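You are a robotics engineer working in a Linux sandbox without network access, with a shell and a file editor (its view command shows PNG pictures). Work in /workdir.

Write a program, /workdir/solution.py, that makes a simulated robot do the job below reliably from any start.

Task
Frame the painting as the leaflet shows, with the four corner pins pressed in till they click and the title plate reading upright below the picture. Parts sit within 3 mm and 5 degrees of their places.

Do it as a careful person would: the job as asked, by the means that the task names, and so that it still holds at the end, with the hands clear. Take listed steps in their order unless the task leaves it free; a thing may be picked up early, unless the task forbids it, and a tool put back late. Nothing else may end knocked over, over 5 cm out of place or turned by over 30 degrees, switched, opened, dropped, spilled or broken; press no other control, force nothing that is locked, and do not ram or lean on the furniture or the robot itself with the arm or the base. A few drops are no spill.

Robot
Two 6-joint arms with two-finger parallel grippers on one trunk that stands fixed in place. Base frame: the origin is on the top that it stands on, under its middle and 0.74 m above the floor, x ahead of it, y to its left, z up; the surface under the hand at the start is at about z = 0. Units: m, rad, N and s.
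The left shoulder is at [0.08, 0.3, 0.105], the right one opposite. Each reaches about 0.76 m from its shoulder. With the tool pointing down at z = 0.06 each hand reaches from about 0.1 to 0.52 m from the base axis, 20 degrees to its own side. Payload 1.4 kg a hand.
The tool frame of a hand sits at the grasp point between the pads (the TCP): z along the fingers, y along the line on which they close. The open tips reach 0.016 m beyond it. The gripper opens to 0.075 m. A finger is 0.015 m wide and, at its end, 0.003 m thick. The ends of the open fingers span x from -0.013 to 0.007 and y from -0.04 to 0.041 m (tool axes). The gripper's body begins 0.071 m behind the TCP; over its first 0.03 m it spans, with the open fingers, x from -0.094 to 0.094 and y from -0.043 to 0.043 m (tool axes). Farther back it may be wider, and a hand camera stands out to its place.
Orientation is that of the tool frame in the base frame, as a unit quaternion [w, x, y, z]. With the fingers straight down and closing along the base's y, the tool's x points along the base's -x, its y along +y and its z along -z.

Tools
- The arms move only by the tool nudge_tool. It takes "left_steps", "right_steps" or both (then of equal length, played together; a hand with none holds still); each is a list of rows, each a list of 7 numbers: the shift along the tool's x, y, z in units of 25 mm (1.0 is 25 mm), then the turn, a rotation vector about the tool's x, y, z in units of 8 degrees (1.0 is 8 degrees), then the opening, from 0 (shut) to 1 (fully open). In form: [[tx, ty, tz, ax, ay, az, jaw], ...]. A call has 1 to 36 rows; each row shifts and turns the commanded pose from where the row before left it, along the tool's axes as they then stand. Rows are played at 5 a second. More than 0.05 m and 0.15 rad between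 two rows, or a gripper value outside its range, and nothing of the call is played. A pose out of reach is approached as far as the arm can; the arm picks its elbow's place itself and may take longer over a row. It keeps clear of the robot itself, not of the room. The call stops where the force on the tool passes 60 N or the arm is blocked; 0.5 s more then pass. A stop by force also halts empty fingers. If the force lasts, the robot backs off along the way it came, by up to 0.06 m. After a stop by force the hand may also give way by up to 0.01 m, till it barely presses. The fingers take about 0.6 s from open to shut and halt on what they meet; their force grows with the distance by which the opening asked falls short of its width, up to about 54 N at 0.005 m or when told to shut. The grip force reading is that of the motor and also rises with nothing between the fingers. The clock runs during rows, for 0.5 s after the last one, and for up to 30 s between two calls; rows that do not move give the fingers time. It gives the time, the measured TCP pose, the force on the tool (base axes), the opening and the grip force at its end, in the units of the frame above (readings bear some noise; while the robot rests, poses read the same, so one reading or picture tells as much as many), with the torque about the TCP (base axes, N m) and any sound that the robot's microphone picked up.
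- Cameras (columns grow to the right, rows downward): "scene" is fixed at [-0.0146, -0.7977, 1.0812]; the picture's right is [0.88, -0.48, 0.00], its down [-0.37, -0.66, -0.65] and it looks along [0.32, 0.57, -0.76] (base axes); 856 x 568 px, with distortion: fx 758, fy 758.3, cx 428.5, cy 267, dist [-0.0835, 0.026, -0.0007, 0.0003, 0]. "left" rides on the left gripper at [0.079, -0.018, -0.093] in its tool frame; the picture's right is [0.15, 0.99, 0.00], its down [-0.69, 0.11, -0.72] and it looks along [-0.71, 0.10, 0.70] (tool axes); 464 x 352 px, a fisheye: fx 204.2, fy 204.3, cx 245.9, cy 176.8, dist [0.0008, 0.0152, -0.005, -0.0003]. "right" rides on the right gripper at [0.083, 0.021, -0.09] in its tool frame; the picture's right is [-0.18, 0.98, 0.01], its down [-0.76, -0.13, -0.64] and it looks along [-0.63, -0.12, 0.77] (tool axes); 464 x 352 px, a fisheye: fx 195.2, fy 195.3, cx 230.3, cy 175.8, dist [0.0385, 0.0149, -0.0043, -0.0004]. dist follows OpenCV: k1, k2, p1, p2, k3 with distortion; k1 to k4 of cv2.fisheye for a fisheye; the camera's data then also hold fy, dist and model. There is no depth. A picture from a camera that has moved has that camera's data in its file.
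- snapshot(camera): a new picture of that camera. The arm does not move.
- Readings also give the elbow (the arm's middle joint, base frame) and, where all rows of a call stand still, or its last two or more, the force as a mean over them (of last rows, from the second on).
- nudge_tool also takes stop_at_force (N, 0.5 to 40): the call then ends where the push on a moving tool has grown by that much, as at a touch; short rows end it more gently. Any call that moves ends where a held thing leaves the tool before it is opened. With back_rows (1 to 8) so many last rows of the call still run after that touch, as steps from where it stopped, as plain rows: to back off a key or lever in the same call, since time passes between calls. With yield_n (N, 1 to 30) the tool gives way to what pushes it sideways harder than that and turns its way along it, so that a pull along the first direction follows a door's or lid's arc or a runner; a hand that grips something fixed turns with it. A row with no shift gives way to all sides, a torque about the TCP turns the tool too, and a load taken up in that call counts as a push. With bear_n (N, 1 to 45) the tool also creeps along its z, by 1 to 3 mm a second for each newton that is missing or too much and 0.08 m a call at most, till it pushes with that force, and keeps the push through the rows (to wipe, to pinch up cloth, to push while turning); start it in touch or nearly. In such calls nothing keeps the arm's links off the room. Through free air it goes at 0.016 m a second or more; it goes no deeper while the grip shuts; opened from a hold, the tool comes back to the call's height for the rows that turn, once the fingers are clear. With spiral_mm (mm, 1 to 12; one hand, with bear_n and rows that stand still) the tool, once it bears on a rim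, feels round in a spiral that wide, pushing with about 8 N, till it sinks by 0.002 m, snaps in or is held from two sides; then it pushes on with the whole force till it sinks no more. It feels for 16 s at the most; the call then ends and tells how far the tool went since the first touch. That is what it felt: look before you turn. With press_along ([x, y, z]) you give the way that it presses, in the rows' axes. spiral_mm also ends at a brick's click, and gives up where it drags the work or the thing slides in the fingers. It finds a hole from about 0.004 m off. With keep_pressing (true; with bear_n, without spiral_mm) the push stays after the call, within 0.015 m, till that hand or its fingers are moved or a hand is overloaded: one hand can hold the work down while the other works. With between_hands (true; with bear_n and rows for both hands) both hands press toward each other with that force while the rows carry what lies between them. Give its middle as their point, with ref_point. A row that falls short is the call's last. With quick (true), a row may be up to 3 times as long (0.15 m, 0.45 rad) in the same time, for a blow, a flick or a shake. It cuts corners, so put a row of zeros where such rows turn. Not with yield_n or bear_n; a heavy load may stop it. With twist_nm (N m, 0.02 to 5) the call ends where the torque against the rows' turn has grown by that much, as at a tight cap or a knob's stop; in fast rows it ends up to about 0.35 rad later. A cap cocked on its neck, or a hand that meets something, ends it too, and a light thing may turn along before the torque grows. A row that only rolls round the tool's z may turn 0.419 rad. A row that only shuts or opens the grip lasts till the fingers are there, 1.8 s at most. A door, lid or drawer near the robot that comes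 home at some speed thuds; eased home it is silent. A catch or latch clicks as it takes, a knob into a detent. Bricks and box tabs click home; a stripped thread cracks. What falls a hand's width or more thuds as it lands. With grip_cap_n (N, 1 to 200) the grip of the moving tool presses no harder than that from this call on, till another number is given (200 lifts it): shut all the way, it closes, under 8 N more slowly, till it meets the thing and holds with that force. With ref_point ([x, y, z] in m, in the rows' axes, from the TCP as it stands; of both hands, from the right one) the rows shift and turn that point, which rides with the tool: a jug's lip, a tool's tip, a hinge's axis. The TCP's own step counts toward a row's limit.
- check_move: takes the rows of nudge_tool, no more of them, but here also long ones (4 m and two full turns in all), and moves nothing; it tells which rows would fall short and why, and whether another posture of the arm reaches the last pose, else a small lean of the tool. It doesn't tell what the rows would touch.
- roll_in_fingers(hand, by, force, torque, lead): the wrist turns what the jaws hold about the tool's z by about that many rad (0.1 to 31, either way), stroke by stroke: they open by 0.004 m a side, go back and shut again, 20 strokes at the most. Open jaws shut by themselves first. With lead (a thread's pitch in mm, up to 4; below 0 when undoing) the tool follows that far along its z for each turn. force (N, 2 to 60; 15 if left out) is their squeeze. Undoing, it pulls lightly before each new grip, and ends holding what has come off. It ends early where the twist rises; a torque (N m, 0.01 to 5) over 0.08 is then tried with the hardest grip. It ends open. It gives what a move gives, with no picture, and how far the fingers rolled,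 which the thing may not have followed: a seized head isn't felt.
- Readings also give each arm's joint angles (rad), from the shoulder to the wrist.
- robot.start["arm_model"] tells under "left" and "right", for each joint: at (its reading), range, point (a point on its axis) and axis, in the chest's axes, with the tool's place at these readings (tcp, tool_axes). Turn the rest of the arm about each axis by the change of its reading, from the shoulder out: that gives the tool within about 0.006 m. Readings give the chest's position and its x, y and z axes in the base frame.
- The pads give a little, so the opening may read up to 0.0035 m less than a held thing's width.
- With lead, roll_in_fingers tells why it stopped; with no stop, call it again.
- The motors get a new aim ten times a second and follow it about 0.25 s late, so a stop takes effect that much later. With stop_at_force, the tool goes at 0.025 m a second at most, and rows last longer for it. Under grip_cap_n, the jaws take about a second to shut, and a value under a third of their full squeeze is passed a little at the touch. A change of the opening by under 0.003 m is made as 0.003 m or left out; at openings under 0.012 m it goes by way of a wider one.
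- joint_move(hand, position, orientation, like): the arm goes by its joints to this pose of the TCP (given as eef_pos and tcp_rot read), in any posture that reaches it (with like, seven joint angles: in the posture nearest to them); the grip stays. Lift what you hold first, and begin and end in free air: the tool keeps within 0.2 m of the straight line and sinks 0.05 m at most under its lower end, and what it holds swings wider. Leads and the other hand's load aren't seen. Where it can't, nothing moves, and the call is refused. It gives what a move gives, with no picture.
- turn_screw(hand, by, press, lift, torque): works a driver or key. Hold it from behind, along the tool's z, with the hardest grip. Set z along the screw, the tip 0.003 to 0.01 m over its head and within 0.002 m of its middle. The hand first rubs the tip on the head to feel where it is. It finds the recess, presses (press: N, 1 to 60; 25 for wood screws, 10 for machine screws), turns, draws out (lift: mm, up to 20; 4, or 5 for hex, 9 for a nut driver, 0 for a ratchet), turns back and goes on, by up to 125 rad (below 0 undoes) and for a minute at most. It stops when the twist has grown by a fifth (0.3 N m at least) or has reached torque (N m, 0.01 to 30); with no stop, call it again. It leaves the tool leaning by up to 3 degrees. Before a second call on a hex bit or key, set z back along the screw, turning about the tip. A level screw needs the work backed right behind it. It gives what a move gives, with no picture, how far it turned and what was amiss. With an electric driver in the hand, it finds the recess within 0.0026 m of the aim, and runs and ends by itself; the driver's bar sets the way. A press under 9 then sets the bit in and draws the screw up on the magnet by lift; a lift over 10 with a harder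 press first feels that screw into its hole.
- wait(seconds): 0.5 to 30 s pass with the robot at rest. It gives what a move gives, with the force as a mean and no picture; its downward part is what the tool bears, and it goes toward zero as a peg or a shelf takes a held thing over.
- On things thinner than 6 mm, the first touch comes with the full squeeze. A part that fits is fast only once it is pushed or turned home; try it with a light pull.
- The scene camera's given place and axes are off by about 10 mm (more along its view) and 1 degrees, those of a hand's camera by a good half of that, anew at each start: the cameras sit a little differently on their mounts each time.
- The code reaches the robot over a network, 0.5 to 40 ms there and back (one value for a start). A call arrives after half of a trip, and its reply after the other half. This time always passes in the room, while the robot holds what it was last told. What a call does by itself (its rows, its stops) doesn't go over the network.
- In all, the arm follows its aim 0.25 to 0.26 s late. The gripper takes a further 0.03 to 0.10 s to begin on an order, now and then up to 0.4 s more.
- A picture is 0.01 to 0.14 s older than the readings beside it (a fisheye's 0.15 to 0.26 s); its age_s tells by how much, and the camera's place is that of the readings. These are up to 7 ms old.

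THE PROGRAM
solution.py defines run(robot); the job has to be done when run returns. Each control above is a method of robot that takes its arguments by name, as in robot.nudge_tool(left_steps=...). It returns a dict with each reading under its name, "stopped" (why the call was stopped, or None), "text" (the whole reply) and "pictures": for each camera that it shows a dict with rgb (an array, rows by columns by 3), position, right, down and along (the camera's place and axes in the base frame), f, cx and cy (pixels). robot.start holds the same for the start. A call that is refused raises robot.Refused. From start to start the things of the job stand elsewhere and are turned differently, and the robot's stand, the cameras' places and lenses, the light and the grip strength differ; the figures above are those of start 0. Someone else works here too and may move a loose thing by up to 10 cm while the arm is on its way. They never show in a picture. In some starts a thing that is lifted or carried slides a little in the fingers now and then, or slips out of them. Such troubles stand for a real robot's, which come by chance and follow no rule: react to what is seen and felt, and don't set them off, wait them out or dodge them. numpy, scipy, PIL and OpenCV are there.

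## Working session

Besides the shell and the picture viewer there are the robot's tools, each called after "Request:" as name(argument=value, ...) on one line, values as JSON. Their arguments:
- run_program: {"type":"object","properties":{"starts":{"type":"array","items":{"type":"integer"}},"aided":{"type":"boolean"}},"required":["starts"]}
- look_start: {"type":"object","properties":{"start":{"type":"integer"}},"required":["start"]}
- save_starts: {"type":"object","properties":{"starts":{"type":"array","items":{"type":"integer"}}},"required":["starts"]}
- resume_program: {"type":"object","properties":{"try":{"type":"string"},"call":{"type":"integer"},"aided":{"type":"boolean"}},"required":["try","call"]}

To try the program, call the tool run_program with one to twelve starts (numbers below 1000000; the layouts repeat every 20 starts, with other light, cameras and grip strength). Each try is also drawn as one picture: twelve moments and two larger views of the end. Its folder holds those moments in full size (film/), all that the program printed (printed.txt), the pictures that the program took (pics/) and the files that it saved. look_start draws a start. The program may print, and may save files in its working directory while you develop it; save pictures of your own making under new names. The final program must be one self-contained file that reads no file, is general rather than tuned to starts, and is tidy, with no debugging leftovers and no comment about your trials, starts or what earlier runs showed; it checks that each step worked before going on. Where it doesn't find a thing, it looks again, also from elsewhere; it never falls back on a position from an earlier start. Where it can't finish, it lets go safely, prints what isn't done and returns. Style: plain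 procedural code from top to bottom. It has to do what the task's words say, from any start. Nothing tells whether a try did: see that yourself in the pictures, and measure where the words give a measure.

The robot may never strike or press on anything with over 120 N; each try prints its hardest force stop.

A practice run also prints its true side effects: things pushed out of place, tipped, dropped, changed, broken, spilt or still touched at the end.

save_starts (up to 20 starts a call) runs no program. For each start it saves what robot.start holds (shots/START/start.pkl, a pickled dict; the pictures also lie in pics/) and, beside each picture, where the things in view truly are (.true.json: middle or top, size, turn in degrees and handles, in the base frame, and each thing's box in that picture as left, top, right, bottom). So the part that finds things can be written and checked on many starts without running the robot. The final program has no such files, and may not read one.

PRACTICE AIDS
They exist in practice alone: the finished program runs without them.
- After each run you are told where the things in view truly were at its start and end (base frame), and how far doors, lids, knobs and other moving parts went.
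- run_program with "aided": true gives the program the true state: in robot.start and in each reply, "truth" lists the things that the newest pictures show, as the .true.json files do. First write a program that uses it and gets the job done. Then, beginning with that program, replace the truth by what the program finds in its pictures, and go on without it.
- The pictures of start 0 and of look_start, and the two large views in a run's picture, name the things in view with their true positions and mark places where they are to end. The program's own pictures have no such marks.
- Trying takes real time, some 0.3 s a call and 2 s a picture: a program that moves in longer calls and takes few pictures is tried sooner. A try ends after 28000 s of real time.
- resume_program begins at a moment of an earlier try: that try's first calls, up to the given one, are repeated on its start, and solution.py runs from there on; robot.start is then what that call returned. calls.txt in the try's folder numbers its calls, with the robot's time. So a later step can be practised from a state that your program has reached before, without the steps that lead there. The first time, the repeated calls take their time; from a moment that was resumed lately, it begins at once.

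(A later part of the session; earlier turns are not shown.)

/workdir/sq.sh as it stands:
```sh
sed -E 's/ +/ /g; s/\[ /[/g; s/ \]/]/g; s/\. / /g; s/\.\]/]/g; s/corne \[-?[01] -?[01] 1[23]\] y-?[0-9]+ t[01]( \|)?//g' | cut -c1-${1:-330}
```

Request:
run_program(starts=[406,416,26], aided=true)

```text
start 406: the program ran to its end; ended at 38 s after 17 calls; force stops 0; side effects: frame pin0 is still touched; picture: runs/081_start406/film.png
truly, at the start (base frame, m): drilled frame rail middle [0.353, 0.298, 0.004], turned 5.0 degrees; long frame rail middle [0.376, 0.23, 0.004], turned -168.0 degrees; short frame rail middle [0.309, -0.257, 0.004], turned 1.0 degrees; short frame rail middle [0.276, -0.416, 0.004], turned -113.0 degrees; title plate middle [0.297, 0.347, 0.004], turned 167.0 degrees; corner pin middle [0.591, -0.433, 0.0], turned -79.0 degrees; corner pin middle [0.662, -0.359, 0.0], turned -3.0 degrees; corner pin middle [0.439, -0.304, 0.004], turned 69.0 degrees; corner pin middle [0.38, -0.319, 0.004], turned 96.0 degrees; mounted painting middle [0.394, -0.005, 0.002], turned -84.0 degrees; framing board middle [0.394, -0.005, 0.008], turned -84.0 degrees; framing leaflet middle [0.657, 0.023, 0.119], turned -84.0 degrees
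truly, at the end (base frame, m): drilled frame rail middle [0.353, 0.298, 0.004], turned 5.0 degrees; long frame rail middle [0.376, 0.23, 0.004], turned -168.0 degrees; short frame rail middle [0.309, -0.257, 0.004], turned 1.0 degrees; short frame rail middle [0.276, -0.416, 0.004], turned -113.0 degrees; title plate middle [0.297, 0.347, 0.004], turned 167.0 degrees; corner pin middle [0.699, -0.42, 0.033], turned -49.0 degrees; corner pin middle [0.669, -0.246, 0.0], turned -3.0 degrees; mounted painting middle [0.394, -0.005, 0.002], turned -84.0 degrees; framing board middle [0.394, -0.005, 0.008], turned -84.0 degrees; framing leaflet middle [0.657, 0.023, 0.119], turned -84.0 degrees

start 416: the program ran to its end; ended at 63 s after 30 calls; force stops 0; side effects: none; picture: runs/081_start416/film.png
truly, at the start (base frame, m): drilled frame rail middle [0.476, 0.31, 0.006], turned 180.0 degrees; long frame rail middle [0.375, 0.231, 0.006], turned -178.0 degrees; short frame rail middle [0.396, -0.248, 0.006], turned -180.0 degrees; short frame rail middle [0.442, -0.318, 0.006], turned 3.0 degrees; title plate middle [0.343, 0.361, 0.008], turned 148.0 degrees; corner pin middle [0.276, -0.328, 0.005], turned -36.0 degrees; corner pin middle [0.529, -0.183, 0.005], turned 106.0 degrees; corner pin middle [0.655, -0.403, 0.002], turned -170.0 degrees; corner pin middle [0.318, -0.438, 0.005], turned -17.0 degrees; framing board middle [0.407, -0.017, 0.01], turned -85.0 degrees; mounted painting middle [0.407, -0.017, 0.004], turned -85.0 degrees; framing leaflet middle [0.67, 0.004, 0.119], turned -85.0 degrees
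truly, at the end (base frame, m): drilled frame rail middle [0.476, 0.31, 0.006], turned 180.0 degrees; long frame rail middle [0.375, 0.231, 0.006], turned -178.0 degrees; short frame rail middle [0.396, -0.248, 0.006], turned -180.0 degrees; short frame rail middle [0.442, -0.318, 0.006], turned 3.0 degrees; title plate middle [0.343, 0.361, 0.008], turned 148.0 degrees; corner pin middle [0.276, -0.328, 0.005], turned -36.0 degrees; corner pin middle [0.529, -0.183, 0.005], turned 106.0 degrees; corner pin middle [0.517, -0.514, 0.002], turned 175.0 degrees; corner pin middle [0.318, -0.438, 0.005], turned -17.0 degrees

start 26: the program ran to its end; ended at 93 s after 48 calls; force stops 0; side effects: none; picture: runs/081_start26/film.png
truly, at the start (base frame, m): drilled frame rail middle [0.353, 0.298, 0.004], turned 5.0 degrees; long frame rail middle [0.376, 0.23, 0.004], turned -168.0 degrees; short frame rail middle [0.309, -0.257, 0.004], turned 1.0 degrees; short frame rail middle [0.276, -0.416, 0.004], turned -113.0 degrees; title plate middle [0.297, 0.347, 0.004], turned 167.0 degrees; corner pin middle [0.596, -0.479, 0.0], turned -82.0 degrees; corner pin middle [0.625, -0.367, 0.0], turned 177.0 degrees; corner pin middle [0.441, -0.318, 0.004], turned -18.0 degrees; corner pin middle [0.391, -0.331, 0.004], turned 18.0 degrees; mounted painting middle [0.394, -0.005, 0.002], turned -84.0 degrees; framing board middle [0.394, -0.005, 0.008], turned -84.0 degrees; framing leaflet middle [0.657, 0.023, 0.119], turned -84.0 degrees
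truly, at the end (base frame, m): drilled frame rail middle [0.353, 0.298, 0.004], turned 5.0 degrees; long frame rail middle [0.376, 0.23, 0.004], turned -168.0 degrees; short frame rail middle [0.309, -0.257, 0.004], turned 1.0 degrees; short frame rail middle [0.276, -0.416, 0.004], turned -113.0 degrees; title plate middle [0.297, 0.347, 0.004], turned 167.0 degrees; corner pin middle [0.466, -0.497, 0.0], turned 140.0 degrees; corner pin middle [0.528, -0.482, 0.0], turned 177.0 degrees; corner pin middle [0.429, -0.332, 0.003], turned 162.0 degrees; corner pin middle [0.391, -0.336, 0.003], turned 18.0 degrees
```

```bash
cd /workdir; for d in runs/081_*; do echo == $d; cat $d/out.txt | bash sq.sh 200 | head -30; sed 's/ s nudge_tool//; s/ s snapshot/S/; s/^[0-9]* //' $d/calls.txt | tr '\n' ' '; done
```

```text
== runs/081_start26
calibrated 2 0.977 [0.2 0.2 0.3 0.5 0.6 0.1] [False, False]
t 9.3
stray? 18.4 4.8 [0.6288 -0.3194 -0.0005] [0.0437 0.999 -0.0025] 0.92 0.91 [0.09 2.02 0]
stray? 18.4 4.8 [0.6599 -0.4605 -0.0005] [0.9637 0.2671 0.0006] 0.89 0.88 [3.09 0.86 0]
stray? 18.4 4.8 [0.4302 -0.3343 0.0031] [-0.2936 -0.9559 -0.0007] 0.87 0.87 [0 0 0]
catch 22.7 9.9 [-0.6834 -0.2588 -0.6826] 0.86 [0.6793 -0.4647 0.003] [6.2 -7.9 3.5]
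 down 25.6 [-0.1 0.1 -1.6] [2.61 -0.59 6.01]
 opening 0.0156 27.0 0.651
 bare (14.8, array([0.4761, -0.4845, -0.0007]), array([0.6727, 0.7399, 0]))
 in hand 0.72 [2.11 0.1 0.51] [-0 0.43 -0.02] 0.0156
 creep [0.1 -0 1.3] 4.3 1
catch 62.2 7.0 [-0.0025 0.5 -0.866] 0.91 [0.6365 -0.2443 -0.0002] [3.9 -13.4 0.3]
 down 65.3 [-1 -1.4 -1] [0.95 -0.03 8.19]
 opening 0.0152 66.6 0.581
 bare (7.8, array([0.5292, -0.4957, -0.0007]), array([0.0312, 0.9995, 0]))
 in hand 0.09 [-7.72 0.07 -0.84] [-0 0.05 0.01] 0.0152
 creep [0.3 8.8 0.1] 4.6 6
=== MARK strays call 48 t 93.2 real 106 cpu 13
0.1S 5.4 5.4S 9.3 9.3S 13.6 13.6S 18.4 18.4S 22.7 22.8S 24.5 25.6 27.0 29.7 34.2 37.6 37.6S 39.2 40.5 41.8 43.1 45.8 47.3 48.9 48.9S 53.2 53.2S 61.1 62.2 62.2S 64.2 65.3 66.6 69.4 75.0 75.0S 76.7 78.2 79.5 80.6 82.0 84.7 86.2 88.6 88.6S 93.2 93.2S == runs/081_start406
calibrated 2 0.968 [0.1 0.2 0 0.2 1 0.3] [False, True]
t 9.1
stray? 21.4 4.9 [0.6584 -0.4231 0.0024] [0.9936 0.1133 -0.0019] 0.91 0.9 [3.08 0.35 0]
stray? 21.4 4.9 [0.3815 -0.3276 0.0063] [0.3259 -0.9454 0.0015] 0.9 0.87 [-0 0 -0]
stray? 21.4 4.9 [0.6631 -0.2898 0.0025] [0.0022 1 0.0004] 0.89 0.88 [0.01 3.1 0]
stray? 21.4 4.9 [0.4369 -0.3122 0.0063] [-0.296 -0.9552 0.0012] 0.88 0.88 [-0 -0 -0]
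catch 28.9 9.9 [-0.7058 0 -0.7084] 0.65 [0.6799 -0.4185 0.0009] [-1.5 1.9 -1.4]
 down 32.0 [-1.3 1.6 0.5] [5.14 -1.89 3.38]
 down 33.2 [0.6 -0.2 1.4] [-4.43 0.25 3.28]
 down 34.3 [-0.5 0.8 2.4] [-11.17 1.19 6.97]
 opening 0.0148 35.6 0.65
 bare None
=== MARK strays call 17 t 38.3 real 44 cpu 10
Traceback (most recent call last):
 File "solution.py", line 2873, in run
 main(Counting(robot, globals().get("CALL", 0)))
 ~~~~^^^^^^^^^^^^^^^^^^^^^^^^^^^^^^^^^^^^^^^^^^^
 File "solution.py", line 2916, in main
 try: catch_strays(job)
 ~~~~~~~~~~~~^^^^^
 File "solution.py", line 2255, in catch_strays
 lay_down(job, arm, bare_place(job, part, view))
 ~~~~~~~~^^^^^^^^^^^^^^^^^^^^^^^^^^^^^^^^^^^^^^^
 File "solution.py", line 2027, in lay_down
 check_grip(job, arm, hover(job, arm, pose @ inv(part.grip)))
 ~~~~~^~~~~~~~~~~~~~~~
ValueError: matmul: Input operand 0 does not have enough dimensions (has 0, gufunc core with signature (n?,k),(k,m?)->(n?,m?) requires 1)

0.0S 5.3 5.4S 9.1 9.1S 16.5 16.5S 21.4 21.4S 28.9 28.9S 30.9 32.0 33.2 34.3 35.6 38.3 == runs/081_start416
calibrated 2 0.9874 [0.1 0.5 0.3 0.1 0.5 0.1] [False, True]
t 8.4
stray? 18.7 4.8 [0.6542 -0.4356 0.0043] [0.0584 -0.9983 0.0006] 0.87 0.88 [0.07 -1.15 0]
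stray? 18.7 4.8 [0.5277 -0.1883 0.0079] [0.9727 0.2319 -0.0024] 0.85 0.85 [0 0 0]
catch 23.9 7.0 [0.0006 -0.5 -0.866] 0.89 [0.661 -0.4465 0.004] [6.5 -4.9 -0.3]
 down 27.1 [-0.8 0.5 1.1] [-1.86 0.36 1.25]
 down 28.2 [-1.1 0.5 1.6] [0.41 0.43 10.2]
 opening 0.0152 29.5 0.621
 bare (7.3, array([0.5176, -0.5098, 0.0039]), array([0.0661, 0.9978, 0]))
 in hand 0.86 [-4.18 -0.11 -0.76] [-0 0.2 0.01] 0.0155
 creep [0.1 0 -0.1] 4.3 0
=== MARK strays call 30 t 62.5 real 64 cpu 9
0.1S 4.7 4.7S 8.4 8.4S 13.9 13.9S 18.7 18.7S 23.9 23.9S 25.9 27.1 28.2 29.5 32.2 36.6 44.6 47.1 47.1S 48.7 50.0 51.3 52.6 55.3 56.9 58.2 58.2S 62.5 62.5S 
```

```bash
cd /workdir && ls && wc -l src/* && cat src/76_strays* && cat src/90_run* && cat ex/p13.py ex/common.py build.sh final.py
```

```text
__pycache__
build.sh
cal.py
crop.py
data.py
dev.py
dips.py
e.py
e1.py
e10.py
e11.py
e12.py
e13.py
e14.py
e15.py
e16.py
e17.py
e2.py
e3.py
e4.py
e5.py
e6.py
e7.py
e8.py
e9.py
ed.py
ex
final.py
geo.py
inhand.pkl
kin.pkl
lib.py
lint.py
o1.txt
o2.txt
par.sh
pics
runs
sh.sh
shots
solution.py
sq.sh
src
src_051
src_055
src_061
src_067
src_070
src_072
src_074
src_075
src_078
st.sh
start0
t1.py
t10.py
t100.py
t101.py
t102.py
t103.py
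t104.py
t105.py
t106.py
t107.py
t11.py
t12.py
t13.py
t14.py
t15.py
t16.py
t17.py
t18.py
t2.py
t20.py
t21.py
t21b.py
t22.py
t23.py
t24.py
t25.py
t26.py
t27.py
t28.py
t29.py
t3.py
t30.py
t31.py
t32.py
t33.py
t34.py
t35.py
t36.py
t37.py
t38.py
t39.py
t4.py
t40.py
t41.py
t42.py
t43.py
t44.py
t45.py
t46.py
t47.py
t48.py
t49.py
t5.py
t50.py
t51.py
t52.py
t53.py
t54.py
t55.py
t56.py
t57.py
t58.py
t59.py
t6.py
t60.py
t61.py
t62.py
t63.py
t64.py
t65.py
t66.py
t67.py
t7.py
t70.py
t71.py
t72.py
t73.py
t74.py
t75.py
t76.py
t77.py
t78.py
t79.py
t8.py
t80.py
t81.py
t82.py
t83.py
t84.py
t85.py
t86.py
t87.py
t88.py
t89.py
t9.py
t90.py
t91.py
t92.py
t93.py
t94.py
t95.py
t96.py
t97.py
t98.py
t99.py
trk.py
v
vw.py
    44 src/00_head.py
   172 src/10_geometry.py
   110 src/20_room.py
   193 src/30_motion.py
   256 src/40_vision.py
   148 src/50_painting.py
   135 src/55_calibrate.py
   152 src/58_parts.py
    93 src/59_holes.py
   187 src/60_survey.py
   182 src/62_looks.py
   229 src/70_grasps.py
   271 src/72_handling.py
    85 src/76_strays.py
   218 src/80_rails.py
   239 src/84_pins.py
    56 src/90_run.py
  2770 total


# ---------------------------------------------------------------- pins that are on the move from the start

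def distance_out(arm, part, seconds):
    """How far from an arm's foot a creeping part will be after some time."""
    return norm((part.pose[:3, 3] + seconds * part.creep - arm.base)[:2])


def creeping_pins(job, arm):
    """Look twice at the far table. Returns the view, and the pins that are about to creep out of reach, the most urgent first."""
    pins = [part for part in job.parts if part.kind == "pin"]
    patch = grid((0.14, 0.2), 0.04).reshape(-1, 3) + (0.62, arm.side * 0.37, 0)
    view = go_and_look(job, arm, np.vstack([patch.mean(0), patch]), 0.25, height=0.09)
    then = job.time
    if view is None:
        return None, []
    find_parts(job, [view], pins)
    keep("stray", job, pins[0], view)  #DEBUG
    pause(job, arm, 1)
    view, strays = look(job, arm.name), []
    for part in pins:
        if part.pose is not None:
            before = part.pose
            part.pose, score = best_fit(recognise(job, part, view, raised(frame(), 0) @ before @ frame(UP * along), (2, 1, 0.2, 0.1, 0.3, 2), 8)
                                        for along in (0, 0.005, 0.01, 0.015))
            note_creep(job, part, before, then)
            say("stray?", round(job.time, 1), round(job.time - then, 1), part.pose[:3, 3], part.pose[:3, 2], round(part.score, 2), round(score, 2), (part.creep * 1000).round(2))  #DEBUG
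            strays += [part] * bool(part.creep.any() and may_stray(job, part) and distance_out(arm, part, 250) > 0.6)
    return view, sorted(strays, key=lambda part: -distance_out(arm, part, 40))


def catch(job, arm, part):
    """Meet a creeping pin with the open fingers, in few moves. Tells whether it is in the hand."""
    advance(part, job.time + 9)
    holds = [hold for hold in holds_for(job, part) if hold.arm is arm and 0.01 < hold.width < 0.02]
    for cost, hold, start in ways_to_take(job, part, part.pose, holds)[:1]:
        pinch = inv(part.pose) @ frame(-0.003 * part.pose[:3, 2]) @ start @ hold.hand
        travel(job, arm, joints_for(arm, raised(part.pose @ pinch, HOVER)), FULL_OPENING)
        advance(part, job.time)
        view = look(job, arm.name)
        was = part.pose; keep("catch", job, part, view)  #DEBUG
        pose, score = recognise(job, part, view, part.pose, (8, 8, 4, 0.1, 1, 5), 20)
        part.pose = pose if score > 0.45 else part.pose
        say("catch", round(job.time, 1), round(cost, 1), (start @ hold.hand)[2, :3], round(score, 2), part.pose[:3, 3], ((part.pose - was)[:3, 3] * 1000).round(1))  #DEBUG
        advance(part, job.time + 4.5)
        hand = part.pose @ pinch
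        arm.jaw = widest_opening(job, part, hold, hand, 0.026)
        glide(job, arm, raised(hand, 0.003), 0.008)
        for _ in range(4):
            if arm.force[2] < 5:
                advance(part, job.time + 2)
                shift(job, arm, (part.pose @ pinch - hand_now(arm))[:3, 3] * [0.8, 0.8, 0] - 0.005 * UP)
                say("  down", round(job.time, 1), ((part.pose @ pinch - hand_now(arm))[:3, 3] * 1000).round(1), arm.force)  #DEBUG
        set_jaw(job, arm, 0.0)
        say("  opening", arm.opening, round(job.time, 1), round(distance_out(arm, part, 0), 3))  #DEBUG
        if arm.opening > 0.003:
            arm.held, part.hold, part.grip, part.creep = part, hold, inv(hold.hand) @ frame(0.003 * UP), np.zeros(3)
        rise(job, arm)
    return arm.held is part


def bare_place(job, part, view):
    """Where the held pin is best laid down on ground that the view shows to be bare, or None."""
    best = None
    for _, pose in zip(range(400), resting_places(job, part)):
        ground = put(level_frame(part, pose), grid((0.04, 0.04), 0.004)) - 0.008 * UP
        if in_sight(view, ground).all() and np.ptp(warmth(sample(blur(view.log, 1.5), pixels(view, ground)))) < 0.15:
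            move = best_move(job, part, [(unrest(job, part, pose, True), part.hold, None)], rolled(part, pose))
            best = move if move and (best is None or move.cost < best.cost) else best
    say("  bare", best and (round(best.cost, 1), best.goal[:3, 3], best.goal[:3, 2]))  #DEBUG
    return best and best.goal


def catch_strays(job):
    """Before anything else, bring back the pins that would have crept out of reach by the time that all is measured."""
    arm = job.arms[1]
    calibrate(job, [arm], 2)
    say("t", job.time)  #DEBUG
    view, strays = creeping_pins(job, arm)
    for part in strays:
        if catch(job, arm, part):
            lay_down(job, arm, bare_place(job, part, view))
    for part in job.parts:
        part.pose, part.last, part.creep, part.restless = None, None, np.zeros(3), False


# ---------------------------------------------------------------- the job

PATIENCE = 3600  # s for one step


def persist(job, step, *arguments):
    """Do a step, and where it goes wrong lay down what is held and begin it again."""
    deadline = job.time + PATIENCE
    for tries_left in range(14, -1, -1):
        try:
            empty_hands(job)
            return step(job, *arguments)
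        except Exception:
            say("TROUBLE", sys.exception() if isinstance(sys.exception(), Trouble) else traceback.format_exc())  #DEBUG
            if not tries_left or job.time > deadline:
                raise
        finally:  #DEBUG
            mark(job, step.__name__)  #DEBUG


def withdraw(job):
    """Take both hands, open, clear of the work."""
    for arm in job.arms:
        park(job, arm)
        set_jaw(job, arm, FULL_OPENING)


def frame_painting(job):
    """The leaflet's steps: long rails, short rails, pins and plate."""
    find_painting(job)
    persist(job, catch_strays)
    persist(job, calibrate, job.arms)
    persist(job, survey)
    covered = any(within(put(inv(job.painting) @ part.pose, part.points), MOUNT).any() for part in job.parts if part.pose is not None)
    persist(job, tidy_up)
    if covered:
        persist(job, calibrate, job.arms)
    top, bottom = persist(job, sort_long_rails)
    persist(job, build_frame, top, bottom)
    for sign in sorted(SIGNS):
        persist(job, set_pin, sign)
    persist(job, set_plate)


def run(robot):
    job = make_job(robot)
    try:
        frame_painting(job)
    except Exception as trouble:
        print(f"Stopped: {trouble}. Not in place: {', '.join(part.name for part in job.parts if not part.done)}.")
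    try:
        persist(job, withdraw)
    except Exception as trouble:
        print(f"The hands are not clear: {trouble}.")
def main(robot):
    job = make_job(robot)
    find_painting(job)
    try: catch_strays(job)
    finally: mark(job, "strays")


import pickle, sys, time, traceback
whole = run
np.set_printoptions(legacy="1.25", precision=4, suppress=True, linewidth=200)
OUT = open("out.txt", "w")
def say(*a, **k):
    print(*a, file=OUT, flush=True, **k)
def save(job, name, extra=None):
    r = job.robot; job.robot = None
    pickle.dump((job, extra), open(name, "wb"))
    job.robot = r
def load(robot, path):
    job, extra = pickle.load(open(path, "rb"))
    job.robot = robot
    return job, extra
def slim(view):
    v = SimpleNamespace(**vars(view)); v.rgb = None; v.log = None
    return v
def run(robot):
    try:
        main(robot)
    except Exception:
        say(traceback.format_exc())
def eye_posture(job, arm, eye, target, floor=0.04, room=0.01, tries=600, spread=0.5):
    rng = np.random.default_rng(0); best = None
    for _ in range(tries):
        z = unit(np.array(target, float) - eye); x = unit(np.cross(z, rng.normal(size=3)))
        off = rng.uniform([-spread, -spread], [0.1, spread])
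        cam = frame(eye, np.c_[x, np.cross(z, x), z]) @ turn(*off)
        h = cam @ inv(arm.mount); j = joints_for(arm, h)
        if slack(arm, j) < 0.06: continue
        if gap(moved(h, hand_shape(arm, arm.jaw)), floors(job)) < floor or elbow_room(job, arm, j, arm.jaw) < room: continue
        c = norm(off + [0.2, 0]) + 0.1 * np.abs(j - arm.joints).max()
        if best is None or c < best[0]: best = c, j
    return None if best is None else best[1]
def peek(job, arm, eye, target, **k):
    j = eye_posture(job, arm, np.array(eye, float), target, **k)
    if j is None: say("no posture", eye); return None
    try: travel(job, arm, j)
    except Trouble as t: say(t); return None
    return look(job, arm.name)
def tell(job, name):
    for t in job.robot.snapshot(camera="scene")["truth"]:
        if name in t["name"]: say("   truth", t["name"], t["centre"], put(inv(job.painting), t["centre"]) * 1000, t["yaw"], t["tilt"])
def fat(v):
    v.rgb = np.float32(v.picture['rgb'] / getattr(v.arm, 'cast', 1)); v.log = np.log(v.rgb + 10); return v
def mm(off):
    return f"{np.round(off[:3, 3] * 1000, 2)} {np.round(rotvec(off) / DEG, 2)}"
def survey_old(job, arm, tag):
    s = job.scale
    pts = np.vstack([job.painting[:3, 3], put(job.painting, grid(MOUNT * s + 0.02, 0.04).reshape(-1, 3))])
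    park(job, other(job, arm)); vs = []
    for k in (-1, 1):
        v = go_and_look(job, arm, pts, 0.21, liking=lambda eye, t: unit(eye - t) @ unit(job.painting[:3, :3] @ (0.4 * k, 0, 1)), height=0.06)
        (anchor if vs else follow_painting)(job, v); vs.append(v)
    for p in job.parts:
        if p.seat is None or not p.is_rail: continue
        g = job.painting @ p.seat
        R = [locate(job, p, vs, raised(g, h), g, (3, 3, 2, 1, 1.5, 1), 10) for h in ((0, .009, .018) if p.kind == "short" else (0,))]
        p.pose, sc = max(R, key=lambda r: r[1])
        say(tag, p.kind, round(sc, 2), [((put(inv(job.painting) @ p.pose, (k * p.span * s, 0, 0)) - put(p.seat, (k * p.span * s, 0, 0))) * 1000).round(1) for k in (-1, 1)])
    return vs
def fixjob(job):
    for arm in job.arms:
        a = make_arm(pickle.load(open("/workdir/shots/2/start.pkl", "rb")), arm.name); arm.zero, arm.sense = a.zero, a.sense
def truth(job, tag, names=("rail",)):
    if "truth" not in job.robot.start: return say()
    T = job.robot.snapshot(camera="scene").get("truth")
    if T is None: return
    p = [t for t in T if "paint" in t["name"]]
    if not p: return
    P = flat(*p[0]["centre"][:2], p[0]["foot_top_z"][1] - .0036, heading(job.painting))
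    out = []
    for t in T:
        c = put(inv(P), t["centre"]) * 1000
        if any(n in t["name"] for n in names) and abs(c[0]) < 160 and abs(c[1]) < 130:
            c[:2] -= np.where(abs(c[:2]) > 60, np.sign(c[:2]) * CORNER * job.scale * 1000, 0)
            out.append(f"{t['name'][:5]} {c.round(0)} y{wrapped(t['yaw'] - p[0]['yaw'], 90):.0f} t{t['tilt']}")
    say("   T", tag, "paint", ((P - job.painting)[:3, 3] * 1000).round(0), " | ".join(out))
KEPT = [0]
def keep(tag, job, part, views):
    views = views if isinstance(views, list) else [views]
    KEPT[0] += 1
    h = job.holds; job.holds = {}
    save(job, f"k{KEPT[0]:03d}_{tag}.pkl", (part, [slim(v) for v in views])); job.holds = h
def mark(job, name):
    h = job.holds; job.holds = {}; save(job, f"m{job.robot.n}.pkl"); job.holds = h
    say("=== MARK", name, "call", job.robot.n, "t", job.robot.t, "real", round(time.time() - T0), "cpu", round(time.process_time()))
T0 = time.time()
class Counting:
    def __init__(self, robot, n): self.r, self.n, self.t, self.start, self.Refused = robot, n, 0, robot.start, robot.Refused
    def nudge_tool(self, **k):
        self.n += 1; r = self.r.nudge_tool(**k); self.t = r["time_s"]
        odd = {k: v for k, v in r.items() if "hear" in k or "reach" in k}
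        if odd or r["stopped"]: say("   !", self.n, odd, r["stopped"])
        return r
    def snapshot(self, **k): self.n += 1; return self.r.snapshot(**k)
    def check_move(self, **k):
        self.n += 1; r = self.r.check_move(**k); say("   ?", r["text"][:120] if "every row" not in r["text"] else "ok", end=""); return r
def run(robot):
    try:
        main(Counting(robot, globals().get("CALL", 0)))
    except Exception:
        say(traceback.format_exc())
def renew(job):
    """bring an old pickled job up to date"""
    job.holds = {}
    for a in job.arms: a.snags = getattr(a, "snags", [])
    for p in job.parts: p.tries = getattr(p, "tries", 0)
    for p in job.parts:
        q = make_part(p.name, p.kind)
        for k in ("solids", "boxes", "points", "middle"):
            if hasattr(q, k): setattr(p, k, getattr(q, k))
    return job
_renew = renew
def renew(job):
    for a in job.arms: a.tips_seen = getattr(a, "tips_seen", None)
    return _renew(job)
_renew2 = renew
def renew(job):
    job.site = getattr(job, "site", job.board); job.time = getattr(job, "time", 0.0)
    for p in job.parts: p.missed, p.creep, p.time = getattr(p, "missed", []), getattr(p, "creep", np.zeros(3)), getattr(p, "time", 0.0)
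    return _renew2(job)
_play = play
LOGF = open("log.pkl", "wb")
def play(job, arm, path, jaw=None):
    r = _play(job, arm, path, jaw)
    pickle.dump((job.robot.n, arm.name, aimed(arm), arm.joints.copy(), arm.force.copy(), np.array(r[arm.name + "_wrist_force"]), np.array(r[arm.name + "_moment"]), [f.name for f in traceback.extract_stack()[-5:-1]]), LOGF); LOGF.flush()
    return r
_renew3 = renew
def renew(job):
    for p in job.parts: p.restless = getattr(p, "restless", False)
    return _renew3(job)
_renew4 = renew
def renew(job):
    for p in job.parts: p.laps = getattr(p, "laps", 0); p.missed = [m for m in p.missed if np.ndim(m) == 2]
    return _renew4(job)
_renew5 = renew
def renew(job):
    for p in job.parts: p.last = getattr(p, "last", None)
    return _renew5(job)
#!/bin/bash
# build.sh [experiment.py]: lib.py = all src; solution.py = lib (+ experiment)
cd /workdir; cat src/*.py > lib.py; cat lib.py $@ > solution.py; python3 -m py_compile solution.py
python3 lint.py solution.py
grep -hoE "^def [a-z_]+" lib.py | sort | uniq -d
import glob,re
s="".join(open(f).read() for f in sorted(glob.glob("/workdir/src/*.py")))
s="".join(l for l in s.splitlines(True) if not l.rstrip().endswith("#DEBUG"))
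s=re.sub(r"\n+(# -----)",r"\n\n\n\1",s)
s=re.sub(r"\n{4,}","\n\n\n",s).rstrip("\n")+"\n"
open("/workdir/solution.py","w").write(s)
```

```bash
cd /workdir && cat src/62_looks.py src/72_handling.py
```

```text
def survey(job):
    find_parts(job, look_round(job, job.arms[::-1], NEAR), job.parts)


def track_down(job, part):
    """Look for a lost part round its last place, and for a pin also farther on, where its head pointed."""
    level = level_frame(part, part.last)
    level[2, 3] = job.board[2, 3]
    for ahead in (0.04, 0.18) if part.kind == "pin" else (0.0,):
        if part.pose is None:
            patch = put(level, grid((0.13, 0.13), 0.043).reshape(-1, 3) + (ahead, 0, 0))
            view = close_look(job, np.vstack([patch.mean(0), patch]), 0.22, height=0.08)
            find_parts(job, [view] if view else [], [part], True)
    part.last = None


def find_all(job, parts, rounds=4):
    """Look round, ever more widely, till all the parts are found. In the end, one of them will do."""
    for part in parts:
        if part.pose is None and part.last is not None:
            track_down(job, part)
    sides = job.arms[1:] if parts[0].kind == "pin" else job.arms[::-1]
    searches = [(sides, NEAR), (sides, FAR), (job.arms, NEAR), (job.arms, FAR)]
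    for arms, patches in searches[:rounds]:
        if any(part.pose is None for part in parts):
            find_parts(job, look_round(job, arms, patches), parts, True)
    if rounds == len(searches) and all(part.pose is None for part in parts):
        raise Trouble(f"the {parts[0].name} was not found")


def refind(job, part, view, any_way_up):
    """Refine a part's pose in a fresh view, or search the view for it where it has moved. Tells whether it was found."""
    slanting, grazing = may_slant(job, part, part.pose), 1 - from_above(view.pose[:3, 3], part.pose[:3, 3])
    if part.is_rail:
        leeway = (5, 5, 4, 10, 2, 2) if slanting else (5, 5, 1.5, 0.5, 1.5, 4)
    else:
        leeway = (2, 5, 0.8 + 2 * grazing, 0.1, 1, 5) if part.kind == "pin" else (2.5, 2.5, 0.8 + 2 * grazing, 1.5, 2, 3)
    pose, score = recognise(job, part, view, part.pose, leeway, 8)
    if part.kind == "pin" and score < 0.75:
        guesses = [frame(part.pose[:3, 2] * [along, along, 0]) @ part.pose for along in (-0.012, 0, 0.008, 0.016, 0.024, 0.032)]
        pose, score = best_fit(recognise(job, part, view, guess, (4, *leeway[1:]), 8) for guess in guesses)
    if any_way_up and (slanting or not part.is_rail or pose[2, 2] < 0.9 or score < 0.6):
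        pose, score = best_fit([(pose, 0.9 * score), identify(job, [view], part, level_frame(part, part.pose))])
    keep("again", job, part, view); part.score = score  #DEBUG
    allowance = max(0.12 * (part.seat is not None), 0.1 * (part.kind == "pin"), 0.3 * grazing * (not part.is_rail))
    if score < ENOUGH[part.kind] - allowance or is_taken(job, part, pose):
        say("  not at its place", part.name, round(score, 2))  #DEBUG
        lose(part)
        find_parts(job, [view], [part])
        return part.pose is not None
    if part.is_rail and not slanting:
        resting = lying(job, part, level_frame(part, pose), round(math.atan2(pose[2, 1], pose[2, 2]) / (np.pi / 2)) * np.pi / 2)
        if norm(holes_of(job, part, resting) - holes_of(job, part, pose)).max() < 0.006:
            pose, _ = locate(job, part, [view], resting, level_frame(part, resting), (3, 2, 0.05, 0.05, 0.03, 1), 3)
    part.pose, part.last = pose, None
    return True


def advance(part, time):
    """Put a creeping part where it will be at a time."""
    part.pose, part.time = frame(part.creep * min(time - part.time, 60)) @ part.pose, time


def note_creep(job, part, before, then):
    """Note how fast a pin has crept head first since it was seen at an earlier pose and time."""
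    ahead = level_frame(part, part.pose)[:3, 0]
    way = (part.pose - before)[:3, 3] @ ahead
    part.creep, part.time = ahead * way / (job.time - then) * (way > 0.0013), job.time
    part.restless |= part.creep.any()


def on_the_board(job, point):
    return within(put(inv(job.board), point), BOARD * job.scale)


def free_run(job, pose, things):
    """How far a lying pin can creep head first till one of the things, or from the table the board's edge, stops it; 1 m at most."""
    barriers = things if on_the_board(job, pose[:3, 3]) else things + floors(job)[:1]
    steps, runs = np.r_[np.arange(0, 0.25, 0.004), 1.0], []
    for angle in (-10, 10):
        track = pose[:3, 3] + np.outer(steps + HEAD[-1][1], rot(UP * angle * DEG) @ unit(pose[:3, 2] * [1, 1, 0] + 1e-9))
        runs.append(steps[np.any([within(put(into, track), half[:2]) for into, half in barriers], axis=0) | (steps == 1)][0])
    return max(runs)


def may_stray(job, part):
    """Whether this is a pin that nothing would stop from creeping out of reach, and that has moved or is about to leave the board."""
    return (part.kind == "pin" and abs(part.pose[2, 2]) < 0.8 and free_run(job, part.pose, fixtures(job)) == 1
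            and (part.restless or not on_the_board(job, put(part.pose, 0.06 * UP))))


def find_again(job, part, view, thoroughly=False):
    """Bring a part and what it lies next to up to date by the newest view. A pin that has moved is watched to see whether it creeps."""
    if distance_to(fixtures(job)[0], part.pose[:3, 3]) < 0.06 and in_sight(view, put(job.painting, job.spots * job.scale)).sum() > 100:
        follow_painting(job, view)
    if distance_to(fixtures(job)[-1], part.pose[:3, 3]) < 0.08:
        follow_board(job, view)
    advance(part, job.time)
    expected, unsure = part.pose, part.last is not None
    if not refind(job, part, view, thoroughly):
        return False
    change = norm((part.pose - expected)[:2, 3])
    if part.kind == "pin" and (part.creep.any() or change > 0.006 or unsure):
        before, then = part.pose, job.time
        pause(job, view.arm, 4)
        view = look(job, view.arm.name)
        advance(part, job.time)
        if not refind(job, part, view, False):
            return False
        note_creep(job, part, before, then)
        part.restless |= change > 0.012
        say("  creep", ((part.pose - before)[:3, 3] * 1000).round(1), round(job.time - then, 1), round(change * 1000))  #DEBUG
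    return True


def nearer_arm_first(job, point):
    return sorted(job.arms, key=lambda arm: norm(arm.base - point))


def close_look(job, points, distance, liking=from_above, height=0.05):
    """A view of the points by the nearer arm that is free and can take one, from farther off if need be, or None."""
    for farthest, arm in product((1.5, 2.5), nearer_arm_first(job, points[0])):
        if arm.held is None:
            if other(job, arm).held is None:
                park(job, other(job, arm))
            view = go_and_look(job, arm, points, distance, liking, height, farthest)
            if view is not None:
                return view
    return None


def inspect(job, part):
    """Take a close look at a lying part, and at the plate's face. Returns the view if the part was found in it.

    A creeping pin is put where a hand can meet it, or looked at again if it is about to come to rest against something.
    """
    for tries_left in (2, 1, 0):
        advance(part, job.time)
        points = put(part.pose, np.vstack([part.middle, part.points[::5]]) * job.scale)
        facing = unit(1.2 * UP + part.pose[:3, 2] * (part.kind == "plate"))
        beside = [thing for thing in clutter(job, part) if distance_to(thing, points[0]) < 0.04 and not part.is_rail]
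        view = close_look(job, points, 0.17 if part.is_rail else 0.15,
                          lambda eye, target: unit(eye - target) @ facing - hidden_by(beside, eye, points).mean())
        if view is None:
            lose(part)
        if view is None or not find_again(job, part, view, True):
            return None
        if part.creep.any():
            seconds = free_run(job, part.pose, clutter(job, part)) / norm(part.creep)
            if seconds > 50 or not tries_left:
                advance(part, job.time + min(seconds, 28))
                break
            advance(part, job.time + seconds)
            pause(job, view.arm, seconds + 3)
            part.time = job.time + 5
        elif part.kind != "plate" or part.pose[2, 2] < -0.8 or ink_on(job, part.pose, view, PLATE[:2]) is not None:
            break
    return view


def views_of_painting(job, marks, distance):
    """Views tied to the canvas that show each of the marks on the frame from two well separated sides."""
    views, rings = [], np.vstack([rim(mark, 0.012, count=12)[:, :3] for mark in marks])
    points = np.vstack([marks.mean(0), rings, put(job.painting, grid(CANVAS * job.scale * 0.7, 0.07).reshape(-1, 3))])

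    def liking(eye, target):
        apart = [norm(unit(eye - mark) - unit(view.pose[:3, 3] - mark)) for view in views for mark in marks]
        return 0.5 * min(apart + [0.8]) + min(unit(eye - marks)[:, 2].min(), 0.65)

    for _ in range(4):
        view = close_look(job, points, distance, liking)
        if view is not None and (anchor if views else follow_painting)(job, view):
            views.append(view)
        if np.min(sum(in_sight(view, rings).reshape(len(marks), -1).all(1) for view in views)) >= 2:
            break
    if not views:
        raise Trouble("the painting is out of sight")
    return views




# ---------------------------------------------------------------- taking and carrying

def hover(job, arm, hand, jaw=None):
    """Go to just above a pose of the hand, with the other arm out of the way, and take a picture."""
    park(job, other(job, arm))
    travel(job, arm, joints_for(arm, raised(hand, HOVER)), jaw)
    if elbow_room(job, arm, joints_for(arm, hand), 0.02, alone=True) < 0.05:
        check_reach(job, arm, hand)
    return look(job, arm.name)


def lower(job, arm, hand, tolerance=0.0012):
    """Come down from above to a pose, correcting on the way, and ease off a touch. Returns by how much that held the hand up."""
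    free = arm.force[2]
    for height in (0.02, 0.008):
        if arm.force[2] < free + 8:
            glide(job, arm, raised(hand, height), 0.006)
    steer(job, arm, np.zeros(3), hand[:3, 3], tolerance, 5)
    held_up = max(0.0, (hand_now(arm) - hand)[2, 3]) * (arm.force[2] > free + 6)
    for _ in range(5):
        if arm.force[2] > max(free, 0) + 6:
            shift(job, arm, UP * 0.00015 * arm.force[2])
    return held_up


def rise(job, arm, back=(0, 0, 0), height=HOVER):
    """Draw back from a touch, then go straight up."""
    start = frame(back) @ hand_now(arm)
    play(job, arm, [joints_for(arm, start)] * 2 + line(arm, start, raised(start, height + 0.005), 0.006))


def widest_opening(job, part, hold, hand, most):
    """How far the fingers can open round a part without touching anything else."""
    things = clutter(job, part) + furniture(job)
    for opening in hold.width + np.arange(most, 0.008, -0.003):
        room = min(finger_room(hold.arm, raised(hand, up), opening, things) for up in (0, 0.01, 0.02))
        if room > 0.003 and finger_room(hold.arm, hand, opening, floors(job)) > 0:
            return opening
    return hold.width + 0.008


def take(job, part, move):
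    """Pick a part up, after a last look at it from just above. Tells whether it is in the hand."""
    hold, arm = move.hold, move.hold.arm
    planned, due = move.start @ hold.hand, part.time
    pinch = inv(part.pose) @ planned
    if not find_again(job, part, hover(job, arm, planned, FULL_OPENING)):
        part.missed.append(planned)
        return False
    advance(part, max(due, job.time + 12))
    hand, creeping = part.pose @ pinch, part.creep.any()
    off = inv(planned) @ hand
    say("take", part.name, arm.name, "score", round(part.score, 2), mm(off), "cost", round(move.cost, 1), planned[:3, 2].round(2))  #DEBUG
    if norm(off[:3, 3]) > (0.04 if creeping else 0.009) or norm(rotvec(off)) > 0.2:
        return False
    if creeping and strain(job, hold, hand @ inv(hold.hand), clutter(job, part)) == np.inf:
        return False
    slippery = part.kind == "pin" and not creeping and (hold.cost > 1 or abs(planned[2, 1]) > 0.15 or len(part.missed) > 0)
    set_jaw(job, arm, widest_opening(job, part, hold, hand, 0.014 if slippery else 0.026))
    if creeping:
        pause(job, arm, part.time - job.time - 10)
    deeper = 0.0015 * (len(part.missed) % 3) + 0.0025 * slippery
    held_up = max(0.0, lower(job, arm, raised(hand, -deeper)) - deeper)
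    blocked = held_up > 0.007
    if creeping:
        pause(job, arm, part.time - job.time - 0.5)
    say("  down", mm(inv(hand_now(arm)) @ hand), round(arm.force[2]), round(held_up * 1000, 1), end="")  #DEBUG
    if not blocked:
        set_jaw(job, arm, 0.0)
    off = inv(hand_now(arm)) @ raised(hand, 0.6 * held_up)
    say("  opening", arm.opening, round(hold.width, 4), mm(off))  #DEBUG
    if blocked or not -0.004 < arm.opening - hold.width < 0.0015:
        part.missed.append(hand)
        set_jaw(job, arm, arm.opening if blocked else max(arm.opening, hold.width) + 0.008)
        rise(job, arm)
        return False
    arm.held, part.hold, part.seat, part.missed, part.creep = part, hold, None, [], np.zeros(3)
    part.grip = frame(off[:3, 3] * [1, 0, 1], rot(rotvec(off) * [0, 1, 0])) @ inv(hold.hand)
    rise(job, arm)
    return True


def check_grip(job, arm, view):
    """Make sure that the part is still held, and see whether it has slid in the fingers."""
    still_held(arm)
    part, hand = arm.held, view.pose @ inv(arm.mount)
    if part.is_rail:
        pivot, leeway = hand @ frame(axes=part.grip[:3, :3]), (6, 1, 2, 0.2, 2, 0.7)
    else:
        pivot, leeway = hand, (3, 0.7, 1.5, 0.5, 3, 1)
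    pose, score = locate(job, part, [view], hand @ part.grip, pivot, leeway, 10)
    if score < 0.55 and not part.is_rail:
        farther = locate(job, part, [view], hand @ part.grip, pivot, (8, 0.7, 4, 0.5, 15, 1), 25)
        pose, score = farther if farther[1] > score + 0.15 else (pose, score)
    slip = inv(hand) @ pose @ inv(part.grip)
    say("  in hand", round(score, 2), mm(slip), arm.opening)  #DEBUG
    keep("hand", job, part, view)  #DEBUG
    if score > 0.35:
        trust = 1.0 if norm(slip[:3, 3]) > 0.004 or norm(rotvec(slip)) > 2.5 * DEG else 0.55
        part.grip = frame(trust * slip[:3, 3], rot(trust * rotvec(slip))) @ part.grip


def bring(job, arm, goal):
    """Carry the held part to just above a pose given in the painting's frame."""
    for _ in range(3):
        planned = job.painting @ goal @ inv(arm.held.grip)
        view = hover(job, arm, planned)
        follow_painting(job, view)
        check_grip(job, arm, view)
        if norm((job.painting @ goal @ inv(arm.held.grip) - planned)[:3, 3]) < 0.012:
            return view
    raise Trouble("the painting or the part in the hand keeps moving")


def let_go(job, arm, extra=0.01):
    part = arm.held
    part.pose, part.grip, arm.held = hand_now(arm) @ part.grip, None, None
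    set_jaw(job, arm, arm.opening + extra)


def lay_down(job, arm, pose):
    """Lay the held part down at a free place, and see whether a pin stays there."""
    part = arm.held
    check_grip(job, arm, hover(job, arm, pose @ inv(part.grip)))
    hand = raised(pose, 0.001) @ inv(part.grip)
    lower(job, arm, hand, 0.002)
    let_go(job, arm)
    rise(job, arm, -0.03 * hand[:3, 2] * (abs(hand[2, 1]) > 0.65))
    if part.kind == "pin":
        part.last = part.pose
        find_again(job, part, hover(job, arm, hand, FULL_OPENING), True)


def empty_hands(job):
    """Lay down whatever is held."""
    for arm in job.arms:
        part = arm.held
        if part is not None:
            rise(job, arm, height=0.02)
            hold = SimpleNamespace(arm=arm, hand=inv(part.grip), width=part.hold.width, cost=0.0)
            move = detour(job, part, [(0.0, hold, None), (1.0, part.hold, None)])
            if move is None:
                raise Trouble(f"there is no place to lay the {part.name} down")
            lay_down(job, arm, move.goal)


def lay_aside(job, part, worst=np.inf):
    """Try to take a part, by a hold no more awkward than the worst, and to lay it at a free place. Tells whether there was a way."""
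    takes = ways_to_take(job, part, part.pose, holds_for(job, part))
    move = detour(job, part, [way for way in takes if way[0] < worst and len(part.missed) < 4])
    say("clear", part.name, put(inv(job.board), part.pose[:3, 3]).round(3), part.pose[2, :3].round(2), worst, takes and round(takes[0][0], 1), move and round(move.cost, 1))  #DEBUG
    if move and take(job, part, move):
        lay_down(job, move.hold.arm, move.goal)
    return move is not None


def slide(job, arm, way, target):
    """Move the hand in a direction till it is level with a point, or till something holds it back by a few newtons."""
    long_strokes = (target - hand_now(arm)[:3, 3]) @ way / 0.014
    for stroke in range(6 + int(long_strokes)):
        short = (target - hand_now(arm)[:3, 3]) @ way
        if short > 0.0005 and arm.force[2] < 12:
            shift(job, arm, way * (min(short, 0.014) if stroke < long_strokes else min(0.7 * short + 0.0005, 0.0025)), 0.0015)


def poke_pose(job, spot, way):
    """The arm whose shut fingertips best push on a spot in a level direction, with its poses before and at the touch."""
    best, things = (np.inf, None, None, None), [thing for thing in clutter(job) + floors(job) if distance_to(thing, spot) < 0.2]
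    for arm, yaw, lean, side in product(job.arms, range(0, 360, 15), range(-55, 56, 11), range(-30, 31, 15)):
        hand = flat(*spot, math.atan2(way[1], way[0]) + yaw * DEG) @ turn(y=lean * DEG) @ turn(x=side * DEG) @ DOWN
        balls = moved(hand, hand_balls(0))
        ahead, height = (balls[:, :3] - spot) @ way + balls[:, 3], balls[:, 2] - spot[2]
        tip, flank = ahead[height < 0.006].max(), ahead[height < 0.016].max()
        hold = SimpleNamespace(arm=arm, hand=frame(-way * (flank + 0.008)) @ hand, width=0.0, cost=400 * (flank - tip))
        cost = strain(job, hold, frame(), things, best[0])
        if cost < best[0]:
            best = cost, arm, hold.hand, frame(-way * (tip + flank) / 2) @ hand
    return best[1:]


def poke(job, spot, way, distance):
    """Push lightly on a spot with the shut fingertips; spot and direction are in the painting's frame. Tells whether a hand could."""
    arm, start, touch = poke_pose(job, put(job.painting, spot), job.painting[:3, :3] @ way)
    if arm is None:
        return False
    start, end = inv(job.painting) @ start, put(inv(job.painting), touch[:3, 3]) + np.multiply(way, distance)
    follow_painting(job, hover(job, arm, job.painting @ start, 0.0))
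    held_up = lower(job, arm, job.painting @ start)
    free = held_up < 0.004
    if free:
        shift(job, arm, UP * 0.002 * (held_up > 0))
        slide(job, arm, job.painting[:3, :3] @ way, put(job.painting, end))
    say("  poke", arm.name, start[:3, 2].round(2), start[:3, 0].round(2), ((put(inv(job.painting), hand_now(arm)[:3, 3]) - end) * 1000).round(1), arm.force)  #DEBUG
    rise(job, arm, job.painting[:3, :3] @ way * -0.006 * free)
    return free


def draw(job, part, way, distance):
    """Move a laid rail sideways with the inside of one finger. The direction is in the painting's frame."""
    holds = [hold for hold in holds_for(job, part) if abs(hold.hand[0, 3]) < 0.08]
    for _, hold, start in ways_to_take(job, part, job.painting @ raised(part.seat, 0.003), holds)[:1]:
        hand = inv(job.painting) @ frame((part.pose - start)[:3, 3] * [1, 1, 0]) @ start @ hold.hand
        follow_painting(job, hover(job, hold.arm, job.painting @ hand, hold.width + 0.014))
        hand, way = job.painting @ hand, job.painting[:3, :3] @ way
        free = lower(job, hold.arm, hand) < 0.003
        if free:
            slide(job, hold.arm, way, hand[:3, 3] + way * (0.007 + distance))
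        say("  draw", part.name, hold.arm.name, round(distance, 4), ((hand_now(hold.arm) - hand)[:3, 3] @ job.painting[:3, :3] * 1000).round(1))  #DEBUG
        rise(job, hold.arm, -0.006 * way * free)


def jostle(job, part):
    """Push a part that the fingers cannot get round toward more open ground and into easier reach."""
    balls, things = moved(part.pose, part_balls(job, part)), clutter(job, part) + furniture(job)
    part.missed = []

    def reach(way):
        return min(norm((balls[:, :3].mean(0) + 0.025 * way - arm.base)[:2]) for arm in job.arms)

    def cost(stroke):
        return job.dice.uniform(0, 0.005) + max(reach(stroke[1]), 0.42) - min(gap(moved(frame(0.025 * stroke[1]), balls), things), 0.025)

    def toward_the_brink(way):
        return way @ job.board[:3, 0] < 0 and put(inv(job.board), balls[:, :3].mean(0) + 0.06 * way)[0] < -BOARD[0]

    ways = [rot(UP * angle * DEG)[:, 0] for angle in range(0, 360, 30)]
    ways = [way for way in ways if reach(way) < max(0.5, reach(0 * way)) and not toward_the_brink(way)]
    strokes = product(balls[::1 + len(balls) // 6], ways)
    for ball, way in sorted(strokes, key=cost):
        spot = np.r_[ball[:2], put(part.pose, part.middle)[2] - 0.003] - way * ball[3]
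        track = np.c_[np.linspace(spot - 0.012 * way, spot + 0.022 * way, 9), np.full(9, 0.004)]
        if gap(track, things) > 0.002 and poke(job, put(inv(job.painting), spot), way @ job.painting[:3, :3], 0.025):
            return
    raise Trouble(f"the {part.name} lies where no hand can get at it")


def handiest(job, parts, goals_for):
    """The part that is easiest to bring to one of its goals. Where those found nearby are awkward, the others are looked for afar."""
    for rounds in (1, 4):
        find_all(job, parts, rounds)
        known = [part for part in parts if part.pose is not None]
        costs = [handiness(job, part, goals_for(part)) + part.tries - 15 * part.creep.any() for part in known]
        if min(costs, default=99) < 20:
            break
    return known[np.argmin(costs)]


def fetch(job, parts, goals_for):
    """Get one of the parts into a hand, held so that it can be put at one of its goals. Returns the arm and that goal.

    goals_for(part) lists the goals in the painting's frame. Where need be, the part is laid down and taken anew.
    """
    part, detours = None, 0
    for attempt in range(10):
        if part is None or part.pose is None or attempt % 3 == 0 and not part.creep.any():
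            part = handiest(job, parts, goals_for)
        part.tries += 1
        if not inspect(job, part):
            continue
        move, last = next_move(job, part, [job.painting @ goal for goal in goals_for(part)], detours)
        say("plan", part.name, put(inv(job.board), part.pose[:3, 3]).round(3), move and (round(move.cost, 1), last))  #DEBUG
        if move is None or len(part.missed) > 3:
            jostle(job, part)
        elif take(job, part, move):
            if last:
                return move.hold.arm, inv(job.painting) @ move.goal
            lay_down(job, move.hold.arm, move.goal)
            detours += 1
    raise Trouble(f"the {parts[0].name} could not be picked up")
```

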